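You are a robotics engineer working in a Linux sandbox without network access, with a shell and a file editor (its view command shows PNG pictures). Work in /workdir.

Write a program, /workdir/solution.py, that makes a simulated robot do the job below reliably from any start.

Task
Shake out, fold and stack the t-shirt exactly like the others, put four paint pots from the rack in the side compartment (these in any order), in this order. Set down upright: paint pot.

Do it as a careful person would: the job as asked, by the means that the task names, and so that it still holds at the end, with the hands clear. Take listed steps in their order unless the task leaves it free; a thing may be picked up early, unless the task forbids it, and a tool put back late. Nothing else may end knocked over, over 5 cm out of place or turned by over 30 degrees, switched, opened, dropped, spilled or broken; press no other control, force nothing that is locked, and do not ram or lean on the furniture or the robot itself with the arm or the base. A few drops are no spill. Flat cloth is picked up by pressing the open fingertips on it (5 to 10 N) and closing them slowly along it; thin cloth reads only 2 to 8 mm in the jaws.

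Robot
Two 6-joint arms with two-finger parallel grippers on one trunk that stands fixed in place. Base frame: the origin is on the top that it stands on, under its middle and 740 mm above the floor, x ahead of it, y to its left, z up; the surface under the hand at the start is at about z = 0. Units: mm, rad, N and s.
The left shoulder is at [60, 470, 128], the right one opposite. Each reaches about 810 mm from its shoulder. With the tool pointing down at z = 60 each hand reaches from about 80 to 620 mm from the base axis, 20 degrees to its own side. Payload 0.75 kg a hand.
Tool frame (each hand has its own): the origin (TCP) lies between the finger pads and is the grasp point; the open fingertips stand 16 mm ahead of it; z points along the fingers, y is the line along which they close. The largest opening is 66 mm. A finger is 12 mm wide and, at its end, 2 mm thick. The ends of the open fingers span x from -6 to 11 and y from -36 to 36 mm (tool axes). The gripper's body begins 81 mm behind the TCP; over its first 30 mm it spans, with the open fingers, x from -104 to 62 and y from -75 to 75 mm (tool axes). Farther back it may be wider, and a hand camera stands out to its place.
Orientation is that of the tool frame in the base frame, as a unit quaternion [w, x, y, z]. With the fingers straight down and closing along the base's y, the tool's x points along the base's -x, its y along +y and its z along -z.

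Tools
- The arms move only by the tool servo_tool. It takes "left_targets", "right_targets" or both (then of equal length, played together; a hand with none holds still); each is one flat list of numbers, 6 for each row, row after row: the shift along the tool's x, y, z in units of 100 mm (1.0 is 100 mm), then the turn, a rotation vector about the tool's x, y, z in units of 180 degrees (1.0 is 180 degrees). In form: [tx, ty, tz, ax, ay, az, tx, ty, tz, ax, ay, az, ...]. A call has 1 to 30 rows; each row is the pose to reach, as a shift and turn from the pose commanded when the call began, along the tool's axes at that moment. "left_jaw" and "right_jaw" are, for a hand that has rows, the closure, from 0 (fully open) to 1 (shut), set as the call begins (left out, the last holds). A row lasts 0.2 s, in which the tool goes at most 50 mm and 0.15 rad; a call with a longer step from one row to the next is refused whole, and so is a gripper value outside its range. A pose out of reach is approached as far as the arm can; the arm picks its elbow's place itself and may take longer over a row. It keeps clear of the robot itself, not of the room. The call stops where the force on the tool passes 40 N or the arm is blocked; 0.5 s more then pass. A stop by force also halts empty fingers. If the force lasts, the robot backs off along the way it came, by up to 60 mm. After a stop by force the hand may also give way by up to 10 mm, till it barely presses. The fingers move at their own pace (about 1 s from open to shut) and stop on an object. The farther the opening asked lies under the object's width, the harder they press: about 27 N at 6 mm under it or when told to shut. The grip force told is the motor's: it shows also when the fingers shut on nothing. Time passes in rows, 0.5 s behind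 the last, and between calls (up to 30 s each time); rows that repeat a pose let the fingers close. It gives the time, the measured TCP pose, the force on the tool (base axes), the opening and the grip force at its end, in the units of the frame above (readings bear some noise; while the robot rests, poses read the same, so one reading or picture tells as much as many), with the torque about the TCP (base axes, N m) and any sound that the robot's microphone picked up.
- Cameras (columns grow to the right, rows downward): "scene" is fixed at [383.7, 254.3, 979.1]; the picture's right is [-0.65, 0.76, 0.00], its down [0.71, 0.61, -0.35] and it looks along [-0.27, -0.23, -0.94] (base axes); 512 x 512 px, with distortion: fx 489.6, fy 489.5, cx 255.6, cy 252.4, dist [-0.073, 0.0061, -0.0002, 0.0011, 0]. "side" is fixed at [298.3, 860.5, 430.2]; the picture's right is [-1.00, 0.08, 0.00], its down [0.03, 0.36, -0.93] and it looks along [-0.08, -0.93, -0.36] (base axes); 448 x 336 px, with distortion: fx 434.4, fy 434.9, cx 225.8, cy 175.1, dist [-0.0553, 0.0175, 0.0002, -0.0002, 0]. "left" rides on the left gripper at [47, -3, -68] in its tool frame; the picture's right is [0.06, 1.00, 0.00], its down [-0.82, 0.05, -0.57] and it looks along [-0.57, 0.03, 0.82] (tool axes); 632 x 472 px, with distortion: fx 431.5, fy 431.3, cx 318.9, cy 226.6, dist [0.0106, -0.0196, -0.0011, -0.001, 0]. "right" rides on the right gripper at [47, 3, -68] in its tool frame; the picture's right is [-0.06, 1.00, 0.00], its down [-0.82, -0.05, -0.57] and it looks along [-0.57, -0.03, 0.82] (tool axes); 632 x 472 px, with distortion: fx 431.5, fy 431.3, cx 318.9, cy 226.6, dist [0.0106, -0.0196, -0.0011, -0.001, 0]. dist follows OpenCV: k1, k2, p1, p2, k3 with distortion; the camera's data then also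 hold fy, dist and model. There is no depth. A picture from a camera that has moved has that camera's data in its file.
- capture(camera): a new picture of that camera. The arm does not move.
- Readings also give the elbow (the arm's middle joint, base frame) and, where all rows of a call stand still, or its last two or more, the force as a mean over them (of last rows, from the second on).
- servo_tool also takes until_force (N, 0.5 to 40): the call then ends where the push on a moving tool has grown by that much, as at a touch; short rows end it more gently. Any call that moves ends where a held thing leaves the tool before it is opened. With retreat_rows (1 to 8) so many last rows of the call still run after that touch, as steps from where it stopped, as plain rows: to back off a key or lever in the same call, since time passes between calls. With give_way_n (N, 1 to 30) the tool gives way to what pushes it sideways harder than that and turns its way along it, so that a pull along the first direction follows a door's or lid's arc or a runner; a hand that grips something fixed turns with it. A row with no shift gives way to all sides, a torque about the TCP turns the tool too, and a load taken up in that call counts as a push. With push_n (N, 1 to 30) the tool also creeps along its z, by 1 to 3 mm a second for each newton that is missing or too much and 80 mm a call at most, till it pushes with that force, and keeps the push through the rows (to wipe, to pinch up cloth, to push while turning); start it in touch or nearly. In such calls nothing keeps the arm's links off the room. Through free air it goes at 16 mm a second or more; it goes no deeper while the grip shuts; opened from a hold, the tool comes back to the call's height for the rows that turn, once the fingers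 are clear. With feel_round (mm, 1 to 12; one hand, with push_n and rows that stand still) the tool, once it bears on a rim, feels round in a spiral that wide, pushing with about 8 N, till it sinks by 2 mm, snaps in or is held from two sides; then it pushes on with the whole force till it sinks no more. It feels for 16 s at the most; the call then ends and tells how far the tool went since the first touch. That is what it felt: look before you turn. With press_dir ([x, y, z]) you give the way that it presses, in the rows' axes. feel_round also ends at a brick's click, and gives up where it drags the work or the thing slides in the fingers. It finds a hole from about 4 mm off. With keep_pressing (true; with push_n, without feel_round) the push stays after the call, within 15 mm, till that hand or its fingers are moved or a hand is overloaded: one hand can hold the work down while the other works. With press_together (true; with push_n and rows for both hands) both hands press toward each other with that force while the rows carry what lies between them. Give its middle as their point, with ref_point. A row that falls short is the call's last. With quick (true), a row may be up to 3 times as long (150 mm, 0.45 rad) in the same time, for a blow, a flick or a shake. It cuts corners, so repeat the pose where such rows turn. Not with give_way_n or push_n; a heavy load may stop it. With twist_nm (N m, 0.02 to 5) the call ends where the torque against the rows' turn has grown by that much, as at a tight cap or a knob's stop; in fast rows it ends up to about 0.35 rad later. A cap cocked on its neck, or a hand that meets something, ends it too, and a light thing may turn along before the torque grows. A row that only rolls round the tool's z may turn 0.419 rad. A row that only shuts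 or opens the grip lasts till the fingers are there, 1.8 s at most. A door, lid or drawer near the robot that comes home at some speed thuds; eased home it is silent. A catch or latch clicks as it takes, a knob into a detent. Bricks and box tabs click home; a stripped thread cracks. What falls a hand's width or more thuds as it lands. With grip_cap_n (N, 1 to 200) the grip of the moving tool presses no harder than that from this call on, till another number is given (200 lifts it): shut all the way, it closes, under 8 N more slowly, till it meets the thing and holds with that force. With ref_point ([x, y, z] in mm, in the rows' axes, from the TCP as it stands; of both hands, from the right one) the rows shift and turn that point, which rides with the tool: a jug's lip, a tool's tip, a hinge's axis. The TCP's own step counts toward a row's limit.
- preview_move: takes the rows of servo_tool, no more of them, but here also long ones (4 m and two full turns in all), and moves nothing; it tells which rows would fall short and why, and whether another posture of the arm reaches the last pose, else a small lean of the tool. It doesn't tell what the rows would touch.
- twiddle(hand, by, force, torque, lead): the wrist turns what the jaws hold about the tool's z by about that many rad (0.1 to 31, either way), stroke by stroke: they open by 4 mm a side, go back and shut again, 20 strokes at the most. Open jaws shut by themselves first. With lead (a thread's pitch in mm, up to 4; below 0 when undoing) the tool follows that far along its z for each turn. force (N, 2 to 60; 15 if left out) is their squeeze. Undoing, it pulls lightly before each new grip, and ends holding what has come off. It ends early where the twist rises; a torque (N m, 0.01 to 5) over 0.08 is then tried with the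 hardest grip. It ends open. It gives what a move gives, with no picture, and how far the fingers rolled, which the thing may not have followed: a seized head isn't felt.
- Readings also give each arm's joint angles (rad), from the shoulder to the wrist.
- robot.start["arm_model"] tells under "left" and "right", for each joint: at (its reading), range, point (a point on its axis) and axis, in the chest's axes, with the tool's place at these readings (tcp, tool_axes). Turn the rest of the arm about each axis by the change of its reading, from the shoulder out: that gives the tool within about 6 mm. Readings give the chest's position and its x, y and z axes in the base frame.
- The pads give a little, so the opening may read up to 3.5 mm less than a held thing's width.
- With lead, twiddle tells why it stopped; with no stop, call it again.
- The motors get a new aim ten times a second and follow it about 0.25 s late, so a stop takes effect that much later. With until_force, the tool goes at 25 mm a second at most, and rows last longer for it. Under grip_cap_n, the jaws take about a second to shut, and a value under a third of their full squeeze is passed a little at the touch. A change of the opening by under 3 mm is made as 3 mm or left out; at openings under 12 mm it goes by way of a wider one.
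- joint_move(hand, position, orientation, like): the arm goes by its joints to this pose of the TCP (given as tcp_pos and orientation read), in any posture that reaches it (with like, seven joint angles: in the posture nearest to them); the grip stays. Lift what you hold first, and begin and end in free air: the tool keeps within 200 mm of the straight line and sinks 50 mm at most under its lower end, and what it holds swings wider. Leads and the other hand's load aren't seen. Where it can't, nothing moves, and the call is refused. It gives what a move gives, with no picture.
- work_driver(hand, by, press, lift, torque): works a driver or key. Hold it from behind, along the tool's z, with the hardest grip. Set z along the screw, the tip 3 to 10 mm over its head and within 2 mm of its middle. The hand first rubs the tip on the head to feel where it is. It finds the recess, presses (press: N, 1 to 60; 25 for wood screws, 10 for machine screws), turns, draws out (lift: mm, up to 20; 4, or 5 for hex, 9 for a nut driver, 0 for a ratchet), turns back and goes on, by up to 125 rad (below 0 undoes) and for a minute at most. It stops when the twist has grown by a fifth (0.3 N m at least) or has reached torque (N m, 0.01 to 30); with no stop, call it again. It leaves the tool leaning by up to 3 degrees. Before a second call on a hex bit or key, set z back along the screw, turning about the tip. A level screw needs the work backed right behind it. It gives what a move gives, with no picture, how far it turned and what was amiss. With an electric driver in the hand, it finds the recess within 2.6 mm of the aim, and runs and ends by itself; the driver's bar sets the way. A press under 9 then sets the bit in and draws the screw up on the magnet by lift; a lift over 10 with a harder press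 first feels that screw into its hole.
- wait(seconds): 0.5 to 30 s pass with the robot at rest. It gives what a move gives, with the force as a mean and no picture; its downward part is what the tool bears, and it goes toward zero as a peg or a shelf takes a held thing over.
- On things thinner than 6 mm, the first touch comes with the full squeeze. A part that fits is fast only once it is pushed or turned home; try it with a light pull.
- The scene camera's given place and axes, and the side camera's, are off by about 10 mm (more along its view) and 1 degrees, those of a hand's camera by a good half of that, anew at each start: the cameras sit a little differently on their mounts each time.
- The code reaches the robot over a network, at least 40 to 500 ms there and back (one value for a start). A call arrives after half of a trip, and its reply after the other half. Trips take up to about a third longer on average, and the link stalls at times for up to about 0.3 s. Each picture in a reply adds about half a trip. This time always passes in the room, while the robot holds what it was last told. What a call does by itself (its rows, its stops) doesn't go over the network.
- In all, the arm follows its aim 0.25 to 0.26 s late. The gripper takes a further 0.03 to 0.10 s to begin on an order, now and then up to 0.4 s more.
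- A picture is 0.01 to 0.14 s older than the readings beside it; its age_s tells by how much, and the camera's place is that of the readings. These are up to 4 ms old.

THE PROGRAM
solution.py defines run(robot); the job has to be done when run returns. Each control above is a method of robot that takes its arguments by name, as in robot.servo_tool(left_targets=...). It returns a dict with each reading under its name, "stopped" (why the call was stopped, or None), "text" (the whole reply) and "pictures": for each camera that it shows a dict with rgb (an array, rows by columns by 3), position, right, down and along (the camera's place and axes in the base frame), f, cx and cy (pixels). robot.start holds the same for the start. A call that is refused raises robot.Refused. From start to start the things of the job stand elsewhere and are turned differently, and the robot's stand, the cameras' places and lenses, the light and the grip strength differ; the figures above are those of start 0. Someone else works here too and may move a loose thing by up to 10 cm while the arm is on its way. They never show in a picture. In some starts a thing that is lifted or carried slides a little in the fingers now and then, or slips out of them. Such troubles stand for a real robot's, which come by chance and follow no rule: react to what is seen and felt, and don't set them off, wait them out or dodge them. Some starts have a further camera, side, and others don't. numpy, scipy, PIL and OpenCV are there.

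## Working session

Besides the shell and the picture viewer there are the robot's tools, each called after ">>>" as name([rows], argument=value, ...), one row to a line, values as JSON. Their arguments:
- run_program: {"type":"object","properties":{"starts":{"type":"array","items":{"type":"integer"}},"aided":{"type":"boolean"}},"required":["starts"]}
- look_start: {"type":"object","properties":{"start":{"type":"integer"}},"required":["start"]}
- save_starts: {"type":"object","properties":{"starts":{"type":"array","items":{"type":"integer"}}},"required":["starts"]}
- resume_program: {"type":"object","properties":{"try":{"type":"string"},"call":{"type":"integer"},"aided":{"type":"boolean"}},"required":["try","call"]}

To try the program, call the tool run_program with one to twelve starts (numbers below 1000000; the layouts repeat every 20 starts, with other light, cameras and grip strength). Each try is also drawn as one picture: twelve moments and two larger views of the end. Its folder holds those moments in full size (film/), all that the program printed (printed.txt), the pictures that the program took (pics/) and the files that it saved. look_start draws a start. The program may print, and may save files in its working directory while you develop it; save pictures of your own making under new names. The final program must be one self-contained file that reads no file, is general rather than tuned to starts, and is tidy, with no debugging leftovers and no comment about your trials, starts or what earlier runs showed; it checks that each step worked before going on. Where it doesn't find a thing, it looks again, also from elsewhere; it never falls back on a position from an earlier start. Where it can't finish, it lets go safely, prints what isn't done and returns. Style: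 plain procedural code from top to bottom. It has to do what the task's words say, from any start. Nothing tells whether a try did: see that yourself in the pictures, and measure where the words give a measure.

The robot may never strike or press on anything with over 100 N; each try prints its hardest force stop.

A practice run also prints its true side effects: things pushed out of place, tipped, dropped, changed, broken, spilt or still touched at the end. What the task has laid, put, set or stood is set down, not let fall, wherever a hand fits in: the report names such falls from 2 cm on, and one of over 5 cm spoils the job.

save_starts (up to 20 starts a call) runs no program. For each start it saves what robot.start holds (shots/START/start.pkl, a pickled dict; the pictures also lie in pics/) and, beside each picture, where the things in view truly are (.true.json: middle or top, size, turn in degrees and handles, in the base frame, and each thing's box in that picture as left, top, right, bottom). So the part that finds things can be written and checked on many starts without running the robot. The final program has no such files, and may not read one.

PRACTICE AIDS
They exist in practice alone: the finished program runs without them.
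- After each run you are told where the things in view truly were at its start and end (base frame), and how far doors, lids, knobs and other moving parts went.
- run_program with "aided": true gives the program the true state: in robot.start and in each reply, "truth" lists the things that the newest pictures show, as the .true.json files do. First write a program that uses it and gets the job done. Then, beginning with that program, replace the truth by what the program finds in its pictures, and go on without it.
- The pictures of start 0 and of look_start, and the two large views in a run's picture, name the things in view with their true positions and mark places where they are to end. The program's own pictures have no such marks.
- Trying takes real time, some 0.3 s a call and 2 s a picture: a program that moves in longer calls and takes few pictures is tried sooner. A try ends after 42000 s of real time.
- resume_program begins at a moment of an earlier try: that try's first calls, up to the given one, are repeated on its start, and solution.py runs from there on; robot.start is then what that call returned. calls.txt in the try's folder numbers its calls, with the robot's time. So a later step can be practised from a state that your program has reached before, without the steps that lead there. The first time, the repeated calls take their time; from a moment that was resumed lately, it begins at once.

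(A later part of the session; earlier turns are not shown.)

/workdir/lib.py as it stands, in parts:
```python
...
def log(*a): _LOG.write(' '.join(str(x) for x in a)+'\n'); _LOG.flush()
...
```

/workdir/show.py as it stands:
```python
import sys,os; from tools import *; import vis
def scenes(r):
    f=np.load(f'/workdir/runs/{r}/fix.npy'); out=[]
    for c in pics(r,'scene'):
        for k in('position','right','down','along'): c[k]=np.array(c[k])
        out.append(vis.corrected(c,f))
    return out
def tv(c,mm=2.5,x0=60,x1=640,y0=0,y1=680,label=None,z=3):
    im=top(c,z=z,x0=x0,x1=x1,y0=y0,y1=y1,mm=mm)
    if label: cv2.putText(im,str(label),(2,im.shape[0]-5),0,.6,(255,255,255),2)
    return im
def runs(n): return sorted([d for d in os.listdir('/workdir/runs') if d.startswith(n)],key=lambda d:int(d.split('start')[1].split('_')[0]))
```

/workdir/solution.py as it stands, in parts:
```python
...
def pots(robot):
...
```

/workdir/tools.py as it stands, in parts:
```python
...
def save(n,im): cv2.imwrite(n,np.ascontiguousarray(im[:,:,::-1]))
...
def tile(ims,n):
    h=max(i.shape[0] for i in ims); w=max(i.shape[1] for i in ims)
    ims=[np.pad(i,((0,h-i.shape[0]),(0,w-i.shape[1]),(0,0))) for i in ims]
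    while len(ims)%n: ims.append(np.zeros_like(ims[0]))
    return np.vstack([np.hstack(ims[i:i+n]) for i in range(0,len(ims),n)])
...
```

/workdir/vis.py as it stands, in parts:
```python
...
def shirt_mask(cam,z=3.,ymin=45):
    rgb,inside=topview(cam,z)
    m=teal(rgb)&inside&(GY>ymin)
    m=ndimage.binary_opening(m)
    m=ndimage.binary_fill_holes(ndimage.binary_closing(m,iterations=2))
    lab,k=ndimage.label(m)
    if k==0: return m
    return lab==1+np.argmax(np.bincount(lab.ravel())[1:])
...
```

```bash
cd /workdir
python3 -c "
from show import *
ims=[]
for s in (3,8,15,0,4,12,7,10,11):
    r=f'005_start{s}'; sc=scenes(r)
    ims+=[tv(sc[2],label=s),tv(sc[3]),tv(sc[4])]
save('v/a.png',tile(ims,6))
"; for s in 3 8 15 0 4 12 7 10 11; do echo "== $s"; grep -h "stopped\|miss\|tip\|holds\|shoulder\|!!" runs/005_start$s/log.txt | sed 's/array//g; s/; the commanded pose is now the measured one//' | cut -c1-190 | uniq -w 14; done
```

```text
== 3
   pinch miss {'left': ([ 4.3, -0.8,  1.1])}
tip [302. 162.] d 441.22518130342615
   pinch miss {'right': ([5.3, 4.8, 8.3])}
right holds 1
shoulder [235.33333333 252.        ] 328.7557975830152
#21[16s] t=47.5 stopped in row 3 (left hand): the force on the tool passed its limit at 49 N (the readings are from after the stop) | l [263 245  20] e=[20 -8 11] F=[-1  0  5] w=40.0 | r [52
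   pinch miss {'left': ([11.9, -5.4,  2.4])}
#26[75s] t=60.9 stopped in row 16 (right hand): the held thing left the tool | l [196 412  43] e=[ 6 -1  7] F=[0 2 0] w=4.0 | r [190  82  42] e=[0 2 6] F=[1 4 0] w=0.0
== 8
   pinch miss {'left': ([ 4.7, -3.1,  0.9])}
tip [190. 184.] d 429.6231094363602
   pinch miss {'right': ([ 2.4,  1.7, -0.1])}
right holds 1
shoulder [297.16666667 362.        ] 357.1729941887793
#21[21s] t=46.9 stopped in row 3 (left hand): the force on the tool passed its limit at 48 N (the readings are from after the stop) | l [324 359  17] e=[18 -3  8] F=[-2  0  1] w=40.5 | r [52
   pinch miss {'left': ([10.4, -2.4, -0.6])}
#24[32s] t=60.7 stopped in row 3 (right hand): the held thing left the tool | l [501 442 379] e=[  1   0 -71] F=[3 0 3] w=3.5 | r [501  83 361] e=[  1   3 -69] F=[3 4 1] w=0.0
== 15
   pinch miss {'left': ([ 1.9, -0.8,  2.6])}
tip [350. 210.] d 394.5592299428427
   pinch miss {'right': ([3.5, 3.1, 8.4])}
right holds 3
  !! out of reach right [274. 518.  18.] 817
   pinch miss {'left': ([141.2, -40.7,  78.8]), 'right': ([ 162.3, -266.8,  115. ])}
  !! out of reach right [263. 513.   4.] 812
== 0
   pinch miss {'left': ([ 2.1, -0.9,  1.6])}
tip [336. 210.] d 391.9285743335231
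   pinch miss {'right': ([ 2.6, -0. ,  5.7])}
right holds 2
   pinch miss {'left': ([13.8, -3.7,  2. ]), 'right': ([2.9, 2.8, 8.7])}
== 4
   pinch miss {'left': ([ 2.8, -1.8,  4.8])}
tip [354. 196.] d 407.45796685465467
   pinch miss {'right': ([1.8, 0.1, 9.4])}
right holds 2
   pinch miss {'left': ([11.7, -2.1,  5.7]), 'right': ([-0.6, -0.1,  5.8])}
== 12
   pinch miss {'left': ([ 2.5, -1.5,  2. ])}
tip [368. 216.] d 389.96451155927946
   pinch miss {'right': ([ 2.6,  4.5, 14.2])}
right holds 1
shoulder [217.22222222 237.44444444] 338.28745209793635
#21[11s] t=45.3 stopped in row 3 (left hand): the force on the tool passed its limit at 49 N (the readings are from after the stop) | l [245 229  20] e=[ 21 -12  11] F=[-1  2  3] w=39.7 | r 
   pinch miss {'left': ([12.6, -6.1,  1.9])}
== 7
   pinch miss {'left': ([ 2.4, -3.3,  1. ])}
tip [242. 192.] d 412.6312689605315
   pinch miss {'right': ([ 2.5,  2.2, -1.8])}
right holds 1
shoulder [245.26436782 224.7816092 ] 304.7967376187721
#21[17s] t=50.7 stopped in row 3 (left hand): the force on the tool passed its limit at 49 N (the readings are from after the stop) | l [271 219  18] e=[18 -5  9] F=[0 1 3] w=39.6 | r [526  
   pinch miss {'left': ([10.1, -4.1,  0.4])}
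== 10
   pinch miss {'left': ([ 1.5, -1.9,  2. ])}
tip [368. 210.] d 394.7403031143728
   pinch miss {'right': ([2.8, 3. , 9.9])}
right holds 2
   pinch miss {'left': ([ 9.5, -3.1,  4. ]), 'right': ([3.1, 2.5, 4.6])}
== 11
   pinch miss {'left': ([ 2.5, -1.8,  2.1])}
tip [376. 222.] d 388.9351298916363
   pinch miss {'right': ([ 3.3,  2. , -1.7])}
right holds 1
shoulder [207.23529412 225.70588235] 342.417040340534
#21[11s] t=43.8 stopped in row 3 (left hand): the force on the tool passed its limit at 62 N (the readings are from after the stop) | l [237 218  19] e=[22 -7 10] F=[0 0 3] w=38.9 | r [529  
   pinch miss {'left': ([14. , -5.8,  1.4])}
```

View /workdir/v/a.png

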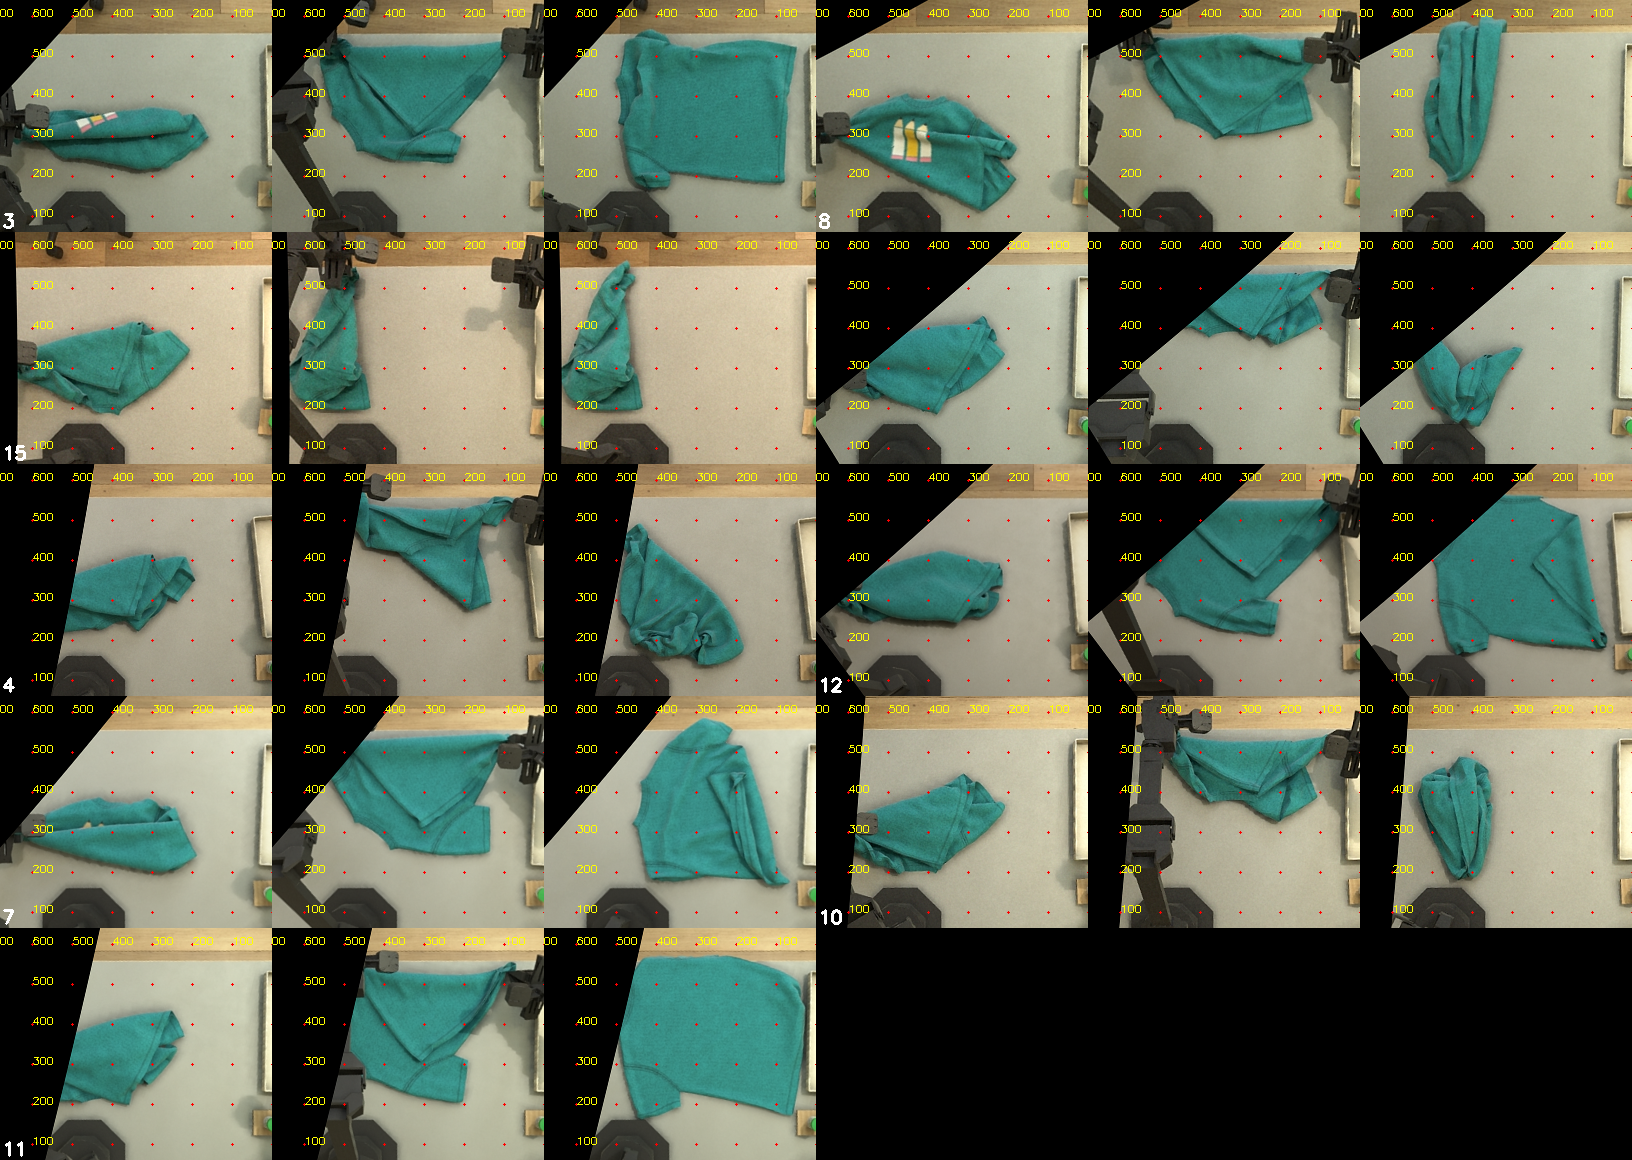

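```bash
cd /workdir && ls && cat lib.py
```

```text
__pycache__
lib.py
lib0.py
pics
runs
shots
show.py
solution.py
start0
t_cal.py
tools.py
v
vis.py
import numpy as np, time, os, json
from vis import *
_LOG=open('log.txt','a')
def log(*a): _LOG.write(' '.join(str(x) for x in a)+'\n'); _LOG.flush()
HANDS=('left','right')
class S: pass
CMD={}; LAST={}; YAW={}
def quat2R(q): return Rot.from_quat([q[1],q[2],q[3],q[0]]).as_matrix()
def pos(h): return np.array(LAST[h+'_tcp_pos'],float)
def ori(h): return quat2R(LAST[h+'_orientation'])
def width(h): return LAST[h+'_gripper_width']
def yaw_of(M):
    z=M[:,2]; ax=np.cross(z,[0,0,-1.]); n=np.linalg.norm(ax)
    if n>1e-6: M=Rot.from_rotvec(ax/n*np.arctan2(n,-z[2])).as_matrix()@M
    return np.degrees(np.arctan2(-M[1,0],-M[0,0]))
def sync(h):
    CMD[h]=(pos(h),ori(h)); y=yaw_of(ori(h)); a=YAW.get(h,azim(h,pos(h))); YAW[h]=a+(y-a+180)%360-180
def init(robot):
    S.R=robot; LAST.update(robot.start)
    for h in HANDS: sync(h)
    if 'scene' in robot.start['pictures'] and robot.start['clock']==0:
        S.fix=calibrate_scene(robot.start['pictures']['scene']); np.save('fix.npy',S.fix)
def startno(): return int(os.getcwd().split('start')[-1].split('_')[0])
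def tee(): return [x for x in LAST['truth'] if 'own_corners' in x][0]
def azim(h,p): d=np.asarray(p)[:2]-SHOULDER[h][:2]; return np.degrees(np.arctan2(d[1],d[0]))
def down(yaw=0,tilt=0,toward=None):
    M=Rot.from_euler('z',yaw,degrees=True).as_matrix()@np.diag([-1.,1,-1])
    a=np.radians(yaw if toward is None else toward)
    return Rot.from_rotvec(np.radians(tilt)*np.array([np.sin(a),-np.cos(a),0])).as_matrix()@M
def tilt_for(h,p):
    r=np.linalg.norm(np.asarray(p)[:2]-SHOULDER[h][:2]); dz=p[2]-128
    t=np.radians(np.arange(0,130,.5)); d=np.hypot(r-200*np.sin(t),dz+200*np.cos(t))
    ok=d<=max(588,d.min()+1)
    if d.min()>600: log('  !! out of reach',h,np.round(p),round(d.min()))
    return np.degrees(t[np.argmax(ok)])
def pose(h,p,yaw,tilt=None):
    return (np.array(p,float),down(yaw,tilt_for(h,p) if tilt is None else tilt,azim(h,p)))
def brief(r):
    s=f"t={r['clock']:.1f} {r['stopped'] or ''}"
    for h in HANDS:
        s+=f" | {h[0]} {np.round(pos(h)).astype(int)} e={np.round(pos(h)-CMD[h][0]).astype(int)} F={np.int32(r[h+'_contact_force'])} w={width(h)}"
    return s
def play(paths,jaws={},**kw):
    n=len(next(iter(paths.values())))
    for i in range(0,n,30):
        a=dict(kw)
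        for h,p in paths.items():
            p0,M0=CMD[h]
            a[h+'_targets']=[float(v) for q,M in p[i:i+30] for v in np.r_[M0.T@(q-p0)/100,Rot.from_matrix(M0.T@M).as_rotvec()/np.pi]]
            if h in jaws: a[h+'_jaw']=float(np.clip(1-jaws[h]/66,0,1))
        t=time.time(); r=S.R.servo_tool(**a); LAST.update(r)
        for h,p in paths.items(): CMD[h]=p[i:i+30][-1]
        S.calls=getattr(S,'calls',0)+1
        log(f'#{S.calls}[{time.time()-t:.0f}s]',brief(r))
        with open('arm.jsonl','a') as f: f.write(json.dumps({h:[list(CMD[h][0]),CMD[h][1].tolist(),r[h+'_tcp_pos'],r[h+'_orientation'],r[h+'_joint angles']] for h in paths})+'\n')
        if r['stopped']:
            for h in paths: sync(h)
            return False
    return True
def blend(a,b,s):
    return (a[0]+(b[0]-a[0])*s,a[1]@Rot.from_rotvec(Rot.from_matrix(a[1].T@b[1]).as_rotvec()*s).as_matrix())
def retime(dense,step):
    cost=np.zeros(len(next(iter(dense.values())))-1)
    for p in dense.values():
        P=np.array([q[0] for q in p]); M=Rot.from_matrix([q[1] for q in p])
        cost=np.maximum(cost,np.maximum(np.linalg.norm(np.diff(P,axis=0),axis=1)/step,(M[:-1].inv()*M[1:]).magnitude()/.14))
    c=np.r_[0,np.cumsum(cost+1e-9)]; n=max(1,int(np.ceil(c[-1]))); at=np.interp(np.arange(1,n+1)*c[-1]/n,c,np.arange(len(c)))
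    return {h:[blend(p[min(int(a),len(p)-2)],p[min(int(a),len(p)-2)+1],a-min(int(a),len(p)-2)) for a in at] for h,p in dense.items()}
def go(step=48,jaws={},hold=0,opts={},**ways):
    """ways: hand=[(x,y,z[,yaw[,tilt]]),...]"""
    dense={}
    for h,way in ways.items():
        if np.isscalar(way[0]): way=[way]
        p,yaw=CMD[h][0],YAW[h]; out=[CMD[h]]
        for w in way:
            q=np.array(w[:3],float); y=w[3] if len(w)>3 and w[3] is not None else yaw
            a=out[-1]; rest=Rot.from_matrix(pose(h,p,yaw)[1].T@a[1]).as_rotvec()
            end=Rot.from_matrix(pose(h,q,y)[1].T@(pose(h,q,y,w[4])[1] if np.isscalar(w[4]) else w[4])).as_rotvec() if len(w)>4 else np.zeros(3)
            for s in np.linspace(0,1,21)[1:]:
                P,M=pose(h,p+(q-p)*s,yaw+(y-yaw)*s); out.append((P,M@Rot.from_rotvec(rest*(1-s)+end*s).as_matrix()))
            p,yaw=q,y
        dense[h]=out; YAW[h]=yaw
    paths=retime(dense,step)
    return play({h:p+[p[-1]]*hold for h,p in paths.items()},jaws,**opts)
def grip(opts={},**jaws): return play({h:[CMD[h]] for h in jaws},jaws,**opts)
def cap(c):
    r=S.R.capture(camera=c); LAST.update(r); S.calls=getattr(S,'calls',0)+1
    T=[x for x in r.get('truth') or [] if 'own_corners' in x]
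    log(f'#{S.calls} cap',c,*[f"TRUE {np.int32(x['own_corners']).tolist()} {np.int32(x['neck']).tolist()} {x['lies_open']} {x['top_z']}" for x in T])
    with open('truth.jsonl','a') as f: f.write(json.dumps([c,r.get('truth')])+'\n')
    p=r['pictures'][c]
    return corrected(p,S.fix) if c=='scene' else p
def near_yaw(h,p,yaw,ref=None,period=180):
    a=azim(h,p) if ref is None else ref
    return a+(yaw-a+period/2)%period-period/2
def touch(h,xy,z=0):
    """TCP place at which the fingertips touch xy"""
    p=np.r_[xy,z+18.]; t=np.radians(tilt_for(h,p)); a=np.radians(azim(h,p))
    return p-np.r_[(16*np.sin(t)-2.5)*np.array([np.cos(a),np.sin(a)]),16-16*np.cos(t)-8*np.sin(t)]
def pinch(opening=40,press=9,z=0,hover=70,**at):
    """at: hand=(x,y,yaw)"""
    T={h:touch(h,v[:2],z) for h,v in at.items()}
    go(jaws={h:opening for h in at},**{h:[(*T[h][:2],max(CMD[h][0][2],T[h][2]+hover),at[h][2]),(*(T[h]+[0,0,hover]),at[h][2]),(*(T[h]+[0,0,22]),at[h][2])] for h in at})
    go(step=16,**{h:(*(T[h][:2]-np.clip(pos(h)-CMD[h][0],-8,8)[:2]),T[h][2]-press) for h in at})
    log('   pinch miss',{h:np.round(pos(h)-T[h],1) for h in at})
    grip(**{h:0 for h in at})
def shake(n=2,dz=-80,dx=0):
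    d=np.array([dx,0,dz]); play({h:[(CMD[h][0]+d,CMD[h][1]),CMD[h]]*n+[CMD[h]] for h in HANDS},quick=True)
PARK={'left':(170,760,280,60),'right':(280,-430,280,20)}
```

```bash
cd /workdir && cat vis.py && cat solution.py && cat tools.py show.py
```

```text
import numpy as np, cv2
from scipy.spatial.transform import Rotation as Rot
from scipy.optimize import least_squares
from scipy import ndimage
SHOULDER={'left':np.array([60.,470,128]),'right':np.array([60.,-470,128])}
PLATE=102.3; PLATE_Z=8.0

def project(cam, points):
    d = np.asarray(points, float) - cam["position"]
    depth = np.maximum(d @ cam["along"], 1.0)
    x, y = d @ cam["right"] / depth, d @ cam["down"] / depth
    k1, k2, p1, p2, k3 = cam["dist"]
    r2 = np.minimum(x * x + y * y, 1.5)
    gain = 1 + k1 * r2 + k2 * r2 ** 2 + k3 * r2 ** 3
    u = x * gain + 2 * p1 * x * y + p2 * (r2 + 2 * x * x)
    v = y * gain + p1 * (r2 + 2 * y * y) + 2 * p2 * x * y
    return np.stack([cam["f"] * u + cam["cx"], cam["fy"] * v + cam["cy"]], -1)

def unproject(cam, pixels, z):
    pixels = np.asarray(pixels, float)
    matrix = np.array([[cam["f"], 0, cam["cx"]], [0, cam["fy"], cam["cy"]], [0, 0, 1]])
    flat = cv2.undistortPoints(pixels.reshape(-1, 1, 2), matrix, np.asarray(cam["dist"], float))[:, 0]
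    rays = flat[:, :1] * cam["right"] + flat[:, 1:] * cam["down"] + cam["along"]
    points = cam["position"] + rays * ((z - cam["position"][2]) / rays[:, 2:])
    return points.reshape(pixels.shape[:-1] + (3,))

def corrected(cam, fix):
    turn = Rot.from_rotvec(fix[3:]).as_matrix()
    axes = {k: turn @ cam[k] for k in ("right", "down", "along")}
    return {**cam, **axes, "position": cam["position"] + fix[:3]}

def sample(cam, image, points):
    uv = project(cam, points)
    return ndimage.map_coordinates(image, [uv[..., 1], uv[..., 0]], order=1, cval=np.nan)

def calibrate_scene(cam, dbg=False):
    """The scene camera's mounting error, from the rims of the two arms' octagonal base plates."""
    light = np.log(cam["rgb"].astype(float).mean(2) + 10)
    angles = np.radians(np.repeat([-135, -90, -45, 0, 45, 90, 135], 9))
    normal = np.c_[np.cos(angles), np.sin(angles), 0 * angles]
    side = np.c_[-np.sin(angles), np.cos(angles), 0 * angles]
    octagon = PLATE * normal + np.tile(np.linspace(-32, 32, 9), 7)[:, None] * side
    rims = [octagon + [s[0], s[1], PLATE_Z] for s in SHOULDER.values()]
    shifts = np.array([[x, y, 0] for x in range(-70, 71, 2) for y in range(-70, 71, 2)], float)
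    scores = []
    for rim in rims:
        at = rim + shifts[:, None]
        step = np.nan_to_num(sample(cam, light, at + 3 * normal) - sample(cam, light, at - 3 * normal))
        scores.append(np.clip(step, -0.5, 0.5).sum(1).reshape(71, 71))
    support = [ndimage.maximum_filter(s, 25) for s in scores]
    guess = np.vstack([rims[k] + shifts[np.argmax(scores[k] + support[1 - k])] for k in (0, 1)])
    rim, normal = np.vstack(rims), np.vstack([normal, normal])
    reach = np.arange(-6, 6.01, 0.25)
    fix = np.zeros(6)
    for softness in (3.0, 1.0, 1.0):
        seen = corrected(cam, fix)
        level = sample(seen, light, guess[:, None] + reach[:, None] * normal[:, None])
        good = level[:, -1] - level[:, 0] > 0.4
        rise = np.clip(np.diff(np.exp(level[good]), axis=1), 0, None) ** 2
        offset = rise @ (reach[1:] - 0.125) / rise.sum(1)
        pixels = project(seen, guess[good] + offset[:, None] * normal[good])

        def misfit(f):
            gap = ((unproject(corrected(cam, f), pixels, PLATE_Z) - rim[good]) * normal[good]).sum(1)
            soft = np.sign(gap) * np.sqrt(np.log1p((gap / softness) ** 2))
            return np.r_[soft, f[:3] / [8, 8, 14], f[3:] / np.radians(0.8)]
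        fix = least_squares(misfit, fix, x_scale=[10] * 3 + [0.01] * 3).x
        guess = rim
    if dbg: print(good[:63].sum(),good[63:].sum(),np.round(np.median(abs(misfit(fix))),2),end=' ')
    return fix

LID_HUES={'red':(2,8),'yellow':(25,6),'blue':(112,10),'green':(62,14)}
def lids(cam):
    hsv=cv2.cvtColor(cam['rgb'],cv2.COLOR_RGB2HSV).astype(int); out={}
    for n,(h,w) in LID_HUES.items():
        m=(abs((hsv[...,0]-h+90)%180-90)<=w)&(hsv[...,1]>(170 if n=='yellow' else 120))&(hsv[...,2]>60)
        m=ndimage.binary_opening(m,iterations=2)
        lab,k=ndimage.label(m)
        for i in range(1,k+1):
            v,u=np.nonzero(lab==i); p=unproject(cam,np.c_[u,v],50.).mean(0)
            if 80<p[0]<200 and -230<p[1]<60 and len(u)>60: out[n]=p
    return out

X0,X1,Y0,Y1,CELL=-60,640,-380,760,2.0
GX,GY=np.meshgrid(np.arange(X0,X1,CELL),np.arange(Y0,Y1,CELL),indexing='ij')
def topview(cam,z=3.):
    uv=project(cam,np.stack([GX,GY,0*GX+z],-1)).astype(np.float32)
    h,w=cam['rgb'].shape[:2]
    inside=(uv[...,0]>1)&(uv[...,0]<w-2)&(uv[...,1]>1)&(uv[...,1]<h-2)
    return cv2.remap(cam['rgb'],uv[...,0],uv[...,1],cv2.INTER_LINEAR),inside
def teal(rgb):
    r,g,b=np.moveaxis(rgb.astype(float),-1,0)
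    return (g-r>0.25*g+4)&(b-r>0.12*g)&(g>0.85*b)
def shirt_mask(cam,z=3.,ymin=45):
    rgb,inside=topview(cam,z)
    m=teal(rgb)&inside&(GY>ymin)
    m=ndimage.binary_opening(m)
    m=ndimage.binary_fill_holes(ndimage.binary_closing(m,iterations=2))
    lab,k=ndimage.label(m)
    if k==0: return m
    return lab==1+np.argmax(np.bincount(lab.ravel())[1:])
def cells(m): return np.c_[GX[m],GY[m]]
import sys; sys.path.insert(0,'/workdir')
from lib import *
def pots(robot):
    go(**PARK); cam=cap('scene')
    T=sorted([x['centre'] for x in LAST['truth'] if x['name']=='paint pot'],key=lambda c:-c[1])
    C=[x for x in LAST['truth'] if x['name']=='side compartment'][0]['top']
    for k,p in enumerate(T):
        go(right=[(p[0],p[1],160,90),(p[0],p[1],110,90)],jaws={'right':66}); cap('right')
        go(right=(p[0],p[1],42),step=25); cap('right')
        grip(right=0,opts={'grip_cap_n':12})
        q=[C[0]+55-52*k,C[1]]; y=0 if k%2 else 90
        go(right=[(p[0],p[1],130),(*q,130,y),(*q,70)]); go(right=(*q,36),step=10)
        grip(right=50); go(right=(*q,150)); cap('right')
    go(right=PARK['right'])
    for p in [(300,130,200,-60),(450,100,300,0),(300,0,200,-90),(200,0,130,-60)]:
        go(left=p); cap('left')
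    go(left=PARK['left']); cap('scene')
def run(robot):
    init(robot); s=startno()
    if s in (1,2,5): return pots(robot)
    go(left=PARK['left'],right=(280,-150,200,60)); cam=cap('scene')
    t=tee(); c=np.array(t['centre']); p=np.array(t['own_corners'][3]); d=(p-c)[:2]; d/=np.linalg.norm(d)
    yaw=near_yaw('left',p,np.degrees(np.arctan2(d[1],d[0])))
    pinch(left=(*(p[:2]-d*5),yaw))
    go(left=[(*p[:2],150),(310,200,400),(300,130,560,-70)])
    a=CMD['left']; play({'left':[(a[0]+[0,0,-70],a[1]),a]*2+[a]},quick=True)
    go(left=[(300,130,450),(300,620,50,-90)])
    m=cells(shirt_mask(cap('scene'))); L=pos('left')[:2]
    D=np.linalg.norm(m-L,axis=1); tip=m[np.argmax(D)]; inw=m[np.linalg.norm(m-tip,axis=1)<40].mean(0)-tip; inw/=np.linalg.norm(inw)
    q=tip+inw*14; d=np.linalg.norm(np.r_[q,18]-pos('left')); log('tip',tip,'d',d)
    pinch(opening=36,right=(*q,near_yaw('right',q,np.degrees(np.arctan2(inw[1],inw[0])))))
    d+=10
    ok=go(left=[(280,80+d,200),(220,75+d,420)],right=[(280,90,200,90),(220,75,420)])
    shake(); cap('side')
    go(left=[(200,75+d,350),(530,75+d,36)],right=[(200,75,350),(530,75,36)],step=40)
    cam=cap('scene'); t=tee(); oc=np.array(t['own_corners']); k=np.argmin(np.linalg.norm(oc-pos('right'),axis=1)); log('right holds',k)
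    if k==1:
        m=cells(shirt_mask(cam)); m=m[m[:,1]>100]; tip=m[m[:,0]<m[:,0].min()+4].mean(0)
        grip(left=45); go(left=(*CMD['left'][0][:2],130))
        d=np.linalg.norm(tip+[14,0]-pos('right')[:2]); log('shoulder',tip,d)
        u=tip-pos('right')[:2]; pinch(left=(*(tip+[14,0]),near_yaw('left',tip,np.degrees(np.arctan2(u[1],u[0])),-60)))
        d=min(d+5,440)
        go(left=[(300,380,220),(500,80+d,450,-90)],right=[(480,80,220),(500,80,430)]); shake(); cap('side')
        go(left=[(520,80+d,400),(190,80+d,36)],right=[(520,80,400),(190,80,36)],step=40)
    else:
        grip(left=45,right=45); go(left=(*CMD['left'][0][:2],130),right=(*CMD['right'][0][:2],130))
        a,b=sorted(oc[:2,:2].tolist(),key=lambda v:v[1])
        pinch(left=(b[0]+14,b[1]-14,-90),right=(a[0]+14,a[1]+14,90))
        d=325
        go(left=[(260,b[1],200),(400,100+d,500)],right=[(260,a[1],200),(400,100,500)]); shake(); cap('side')
        go(left=[(500,90+d,400),(170,90+d,36)],right=[(500,90,400),(170,90,36)],step=40)
    grip(left=45,right=45); go(**{h:[(*CMD[h][0][:2],150),PARK[h]] for h in HANDS}); cap('scene')
    go(left=(230,330,420,0)); cap('left')
import numpy as np, cv2, pickle, json
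def project(c,P):
    P=np.asarray(P,float)-np.asarray(c['position'])
    z=P@np.asarray(c['along']); x=P@np.asarray(c['right'])/z; y=P@np.asarray(c['down'])/z
    k1,k2,p1,p2,k3=c['dist']; r2=x*x+y*y; g=1+k1*r2+k2*r2*r2+k3*r2**3
    xd=x*g+2*p1*x*y+p2*(r2+2*x*x); yd=y*g+p1*(r2+2*y*y)+2*p2*x*y
    return np.stack([c['f']*xd+c['cx'],c['fy']*yd+c['cy']],-1)
def top(c,z=0,x0=-350,x1=700,y0=-700,y1=1100,mm=2.,grid=True):
    # picture: x up, y left
    xs=np.arange(x1,x0,-mm); ys=np.arange(y1,y0,-mm)
    X,Y=np.meshgrid(xs,ys,indexing='ij')
    uv=project(c,np.stack([X,Y,np.full_like(X,z)],-1)).astype(np.float32)
    im=cv2.remap(c['rgb'],uv[...,0],uv[...,1],cv2.INTER_CUBIC)
    if grid:
        for x in range(-300,700,100):
            for y in range(-700,1100,100):
                p=(int((y1-y)/mm),int((x1-x)/mm)); cv2.circle(im,p,1,(255,0,0),-1)
                if y==int(np.floor((y1-1)/100)*100): cv2.putText(im,str(x),p,0,.35,(255,255,0),1)
                if x==int(np.floor((x1-1)/100)*100): cv2.putText(im,str(y),p,0,.35,(255,255,0),1)
    return im
def save(n,im): cv2.imwrite(n,np.ascontiguousarray(im[:,:,::-1]))
def start(s): return pickle.load(open(f'/workdir/shots/{s}/start.pkl','rb'))
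def tile(ims,n):
    h=max(i.shape[0] for i in ims); w=max(i.shape[1] for i in ims)
    ims=[np.pad(i,((0,h-i.shape[0]),(0,w-i.shape[1]),(0,0))) for i in ims]
    while len(ims)%n: ims.append(np.zeros_like(ims[0]))
    return np.vstack([np.hstack(ims[i:i+n]) for i in range(0,len(ims),n)])
def load(path):
    c=json.load(open(path+'.json')); c['rgb']=cv2.imread(path+'.png')[:,:,::-1].copy(); return c
import glob
def pics(run,cam=''):
    return [load(f[:-4]) for f in sorted(glob.glob(f'/workdir/runs/{run}/pics/*{cam}.png'))]
import sys,os; from tools import *; import vis
def scenes(r):
    f=np.load(f'/workdir/runs/{r}/fix.npy'); out=[]
    for c in pics(r,'scene'):
        for k in('position','right','down','along'): c[k]=np.array(c[k])
        out.append(vis.corrected(c,f))
    return out
def tv(c,mm=2.5,x0=60,x1=640,y0=0,y1=680,label=None,z=3):
    im=top(c,z=z,x0=x0,x1=x1,y0=y0,y1=y1,mm=mm)
    if label: cv2.putText(im,str(label),(2,im.shape[0]-5),0,.6,(255,255,255),2)
    return im
def runs(n): return sorted([d for d in os.listdir('/workdir/runs') if d.startswith(n)],key=lambda d:int(d.split('start')[1].split('_')[0]))
```

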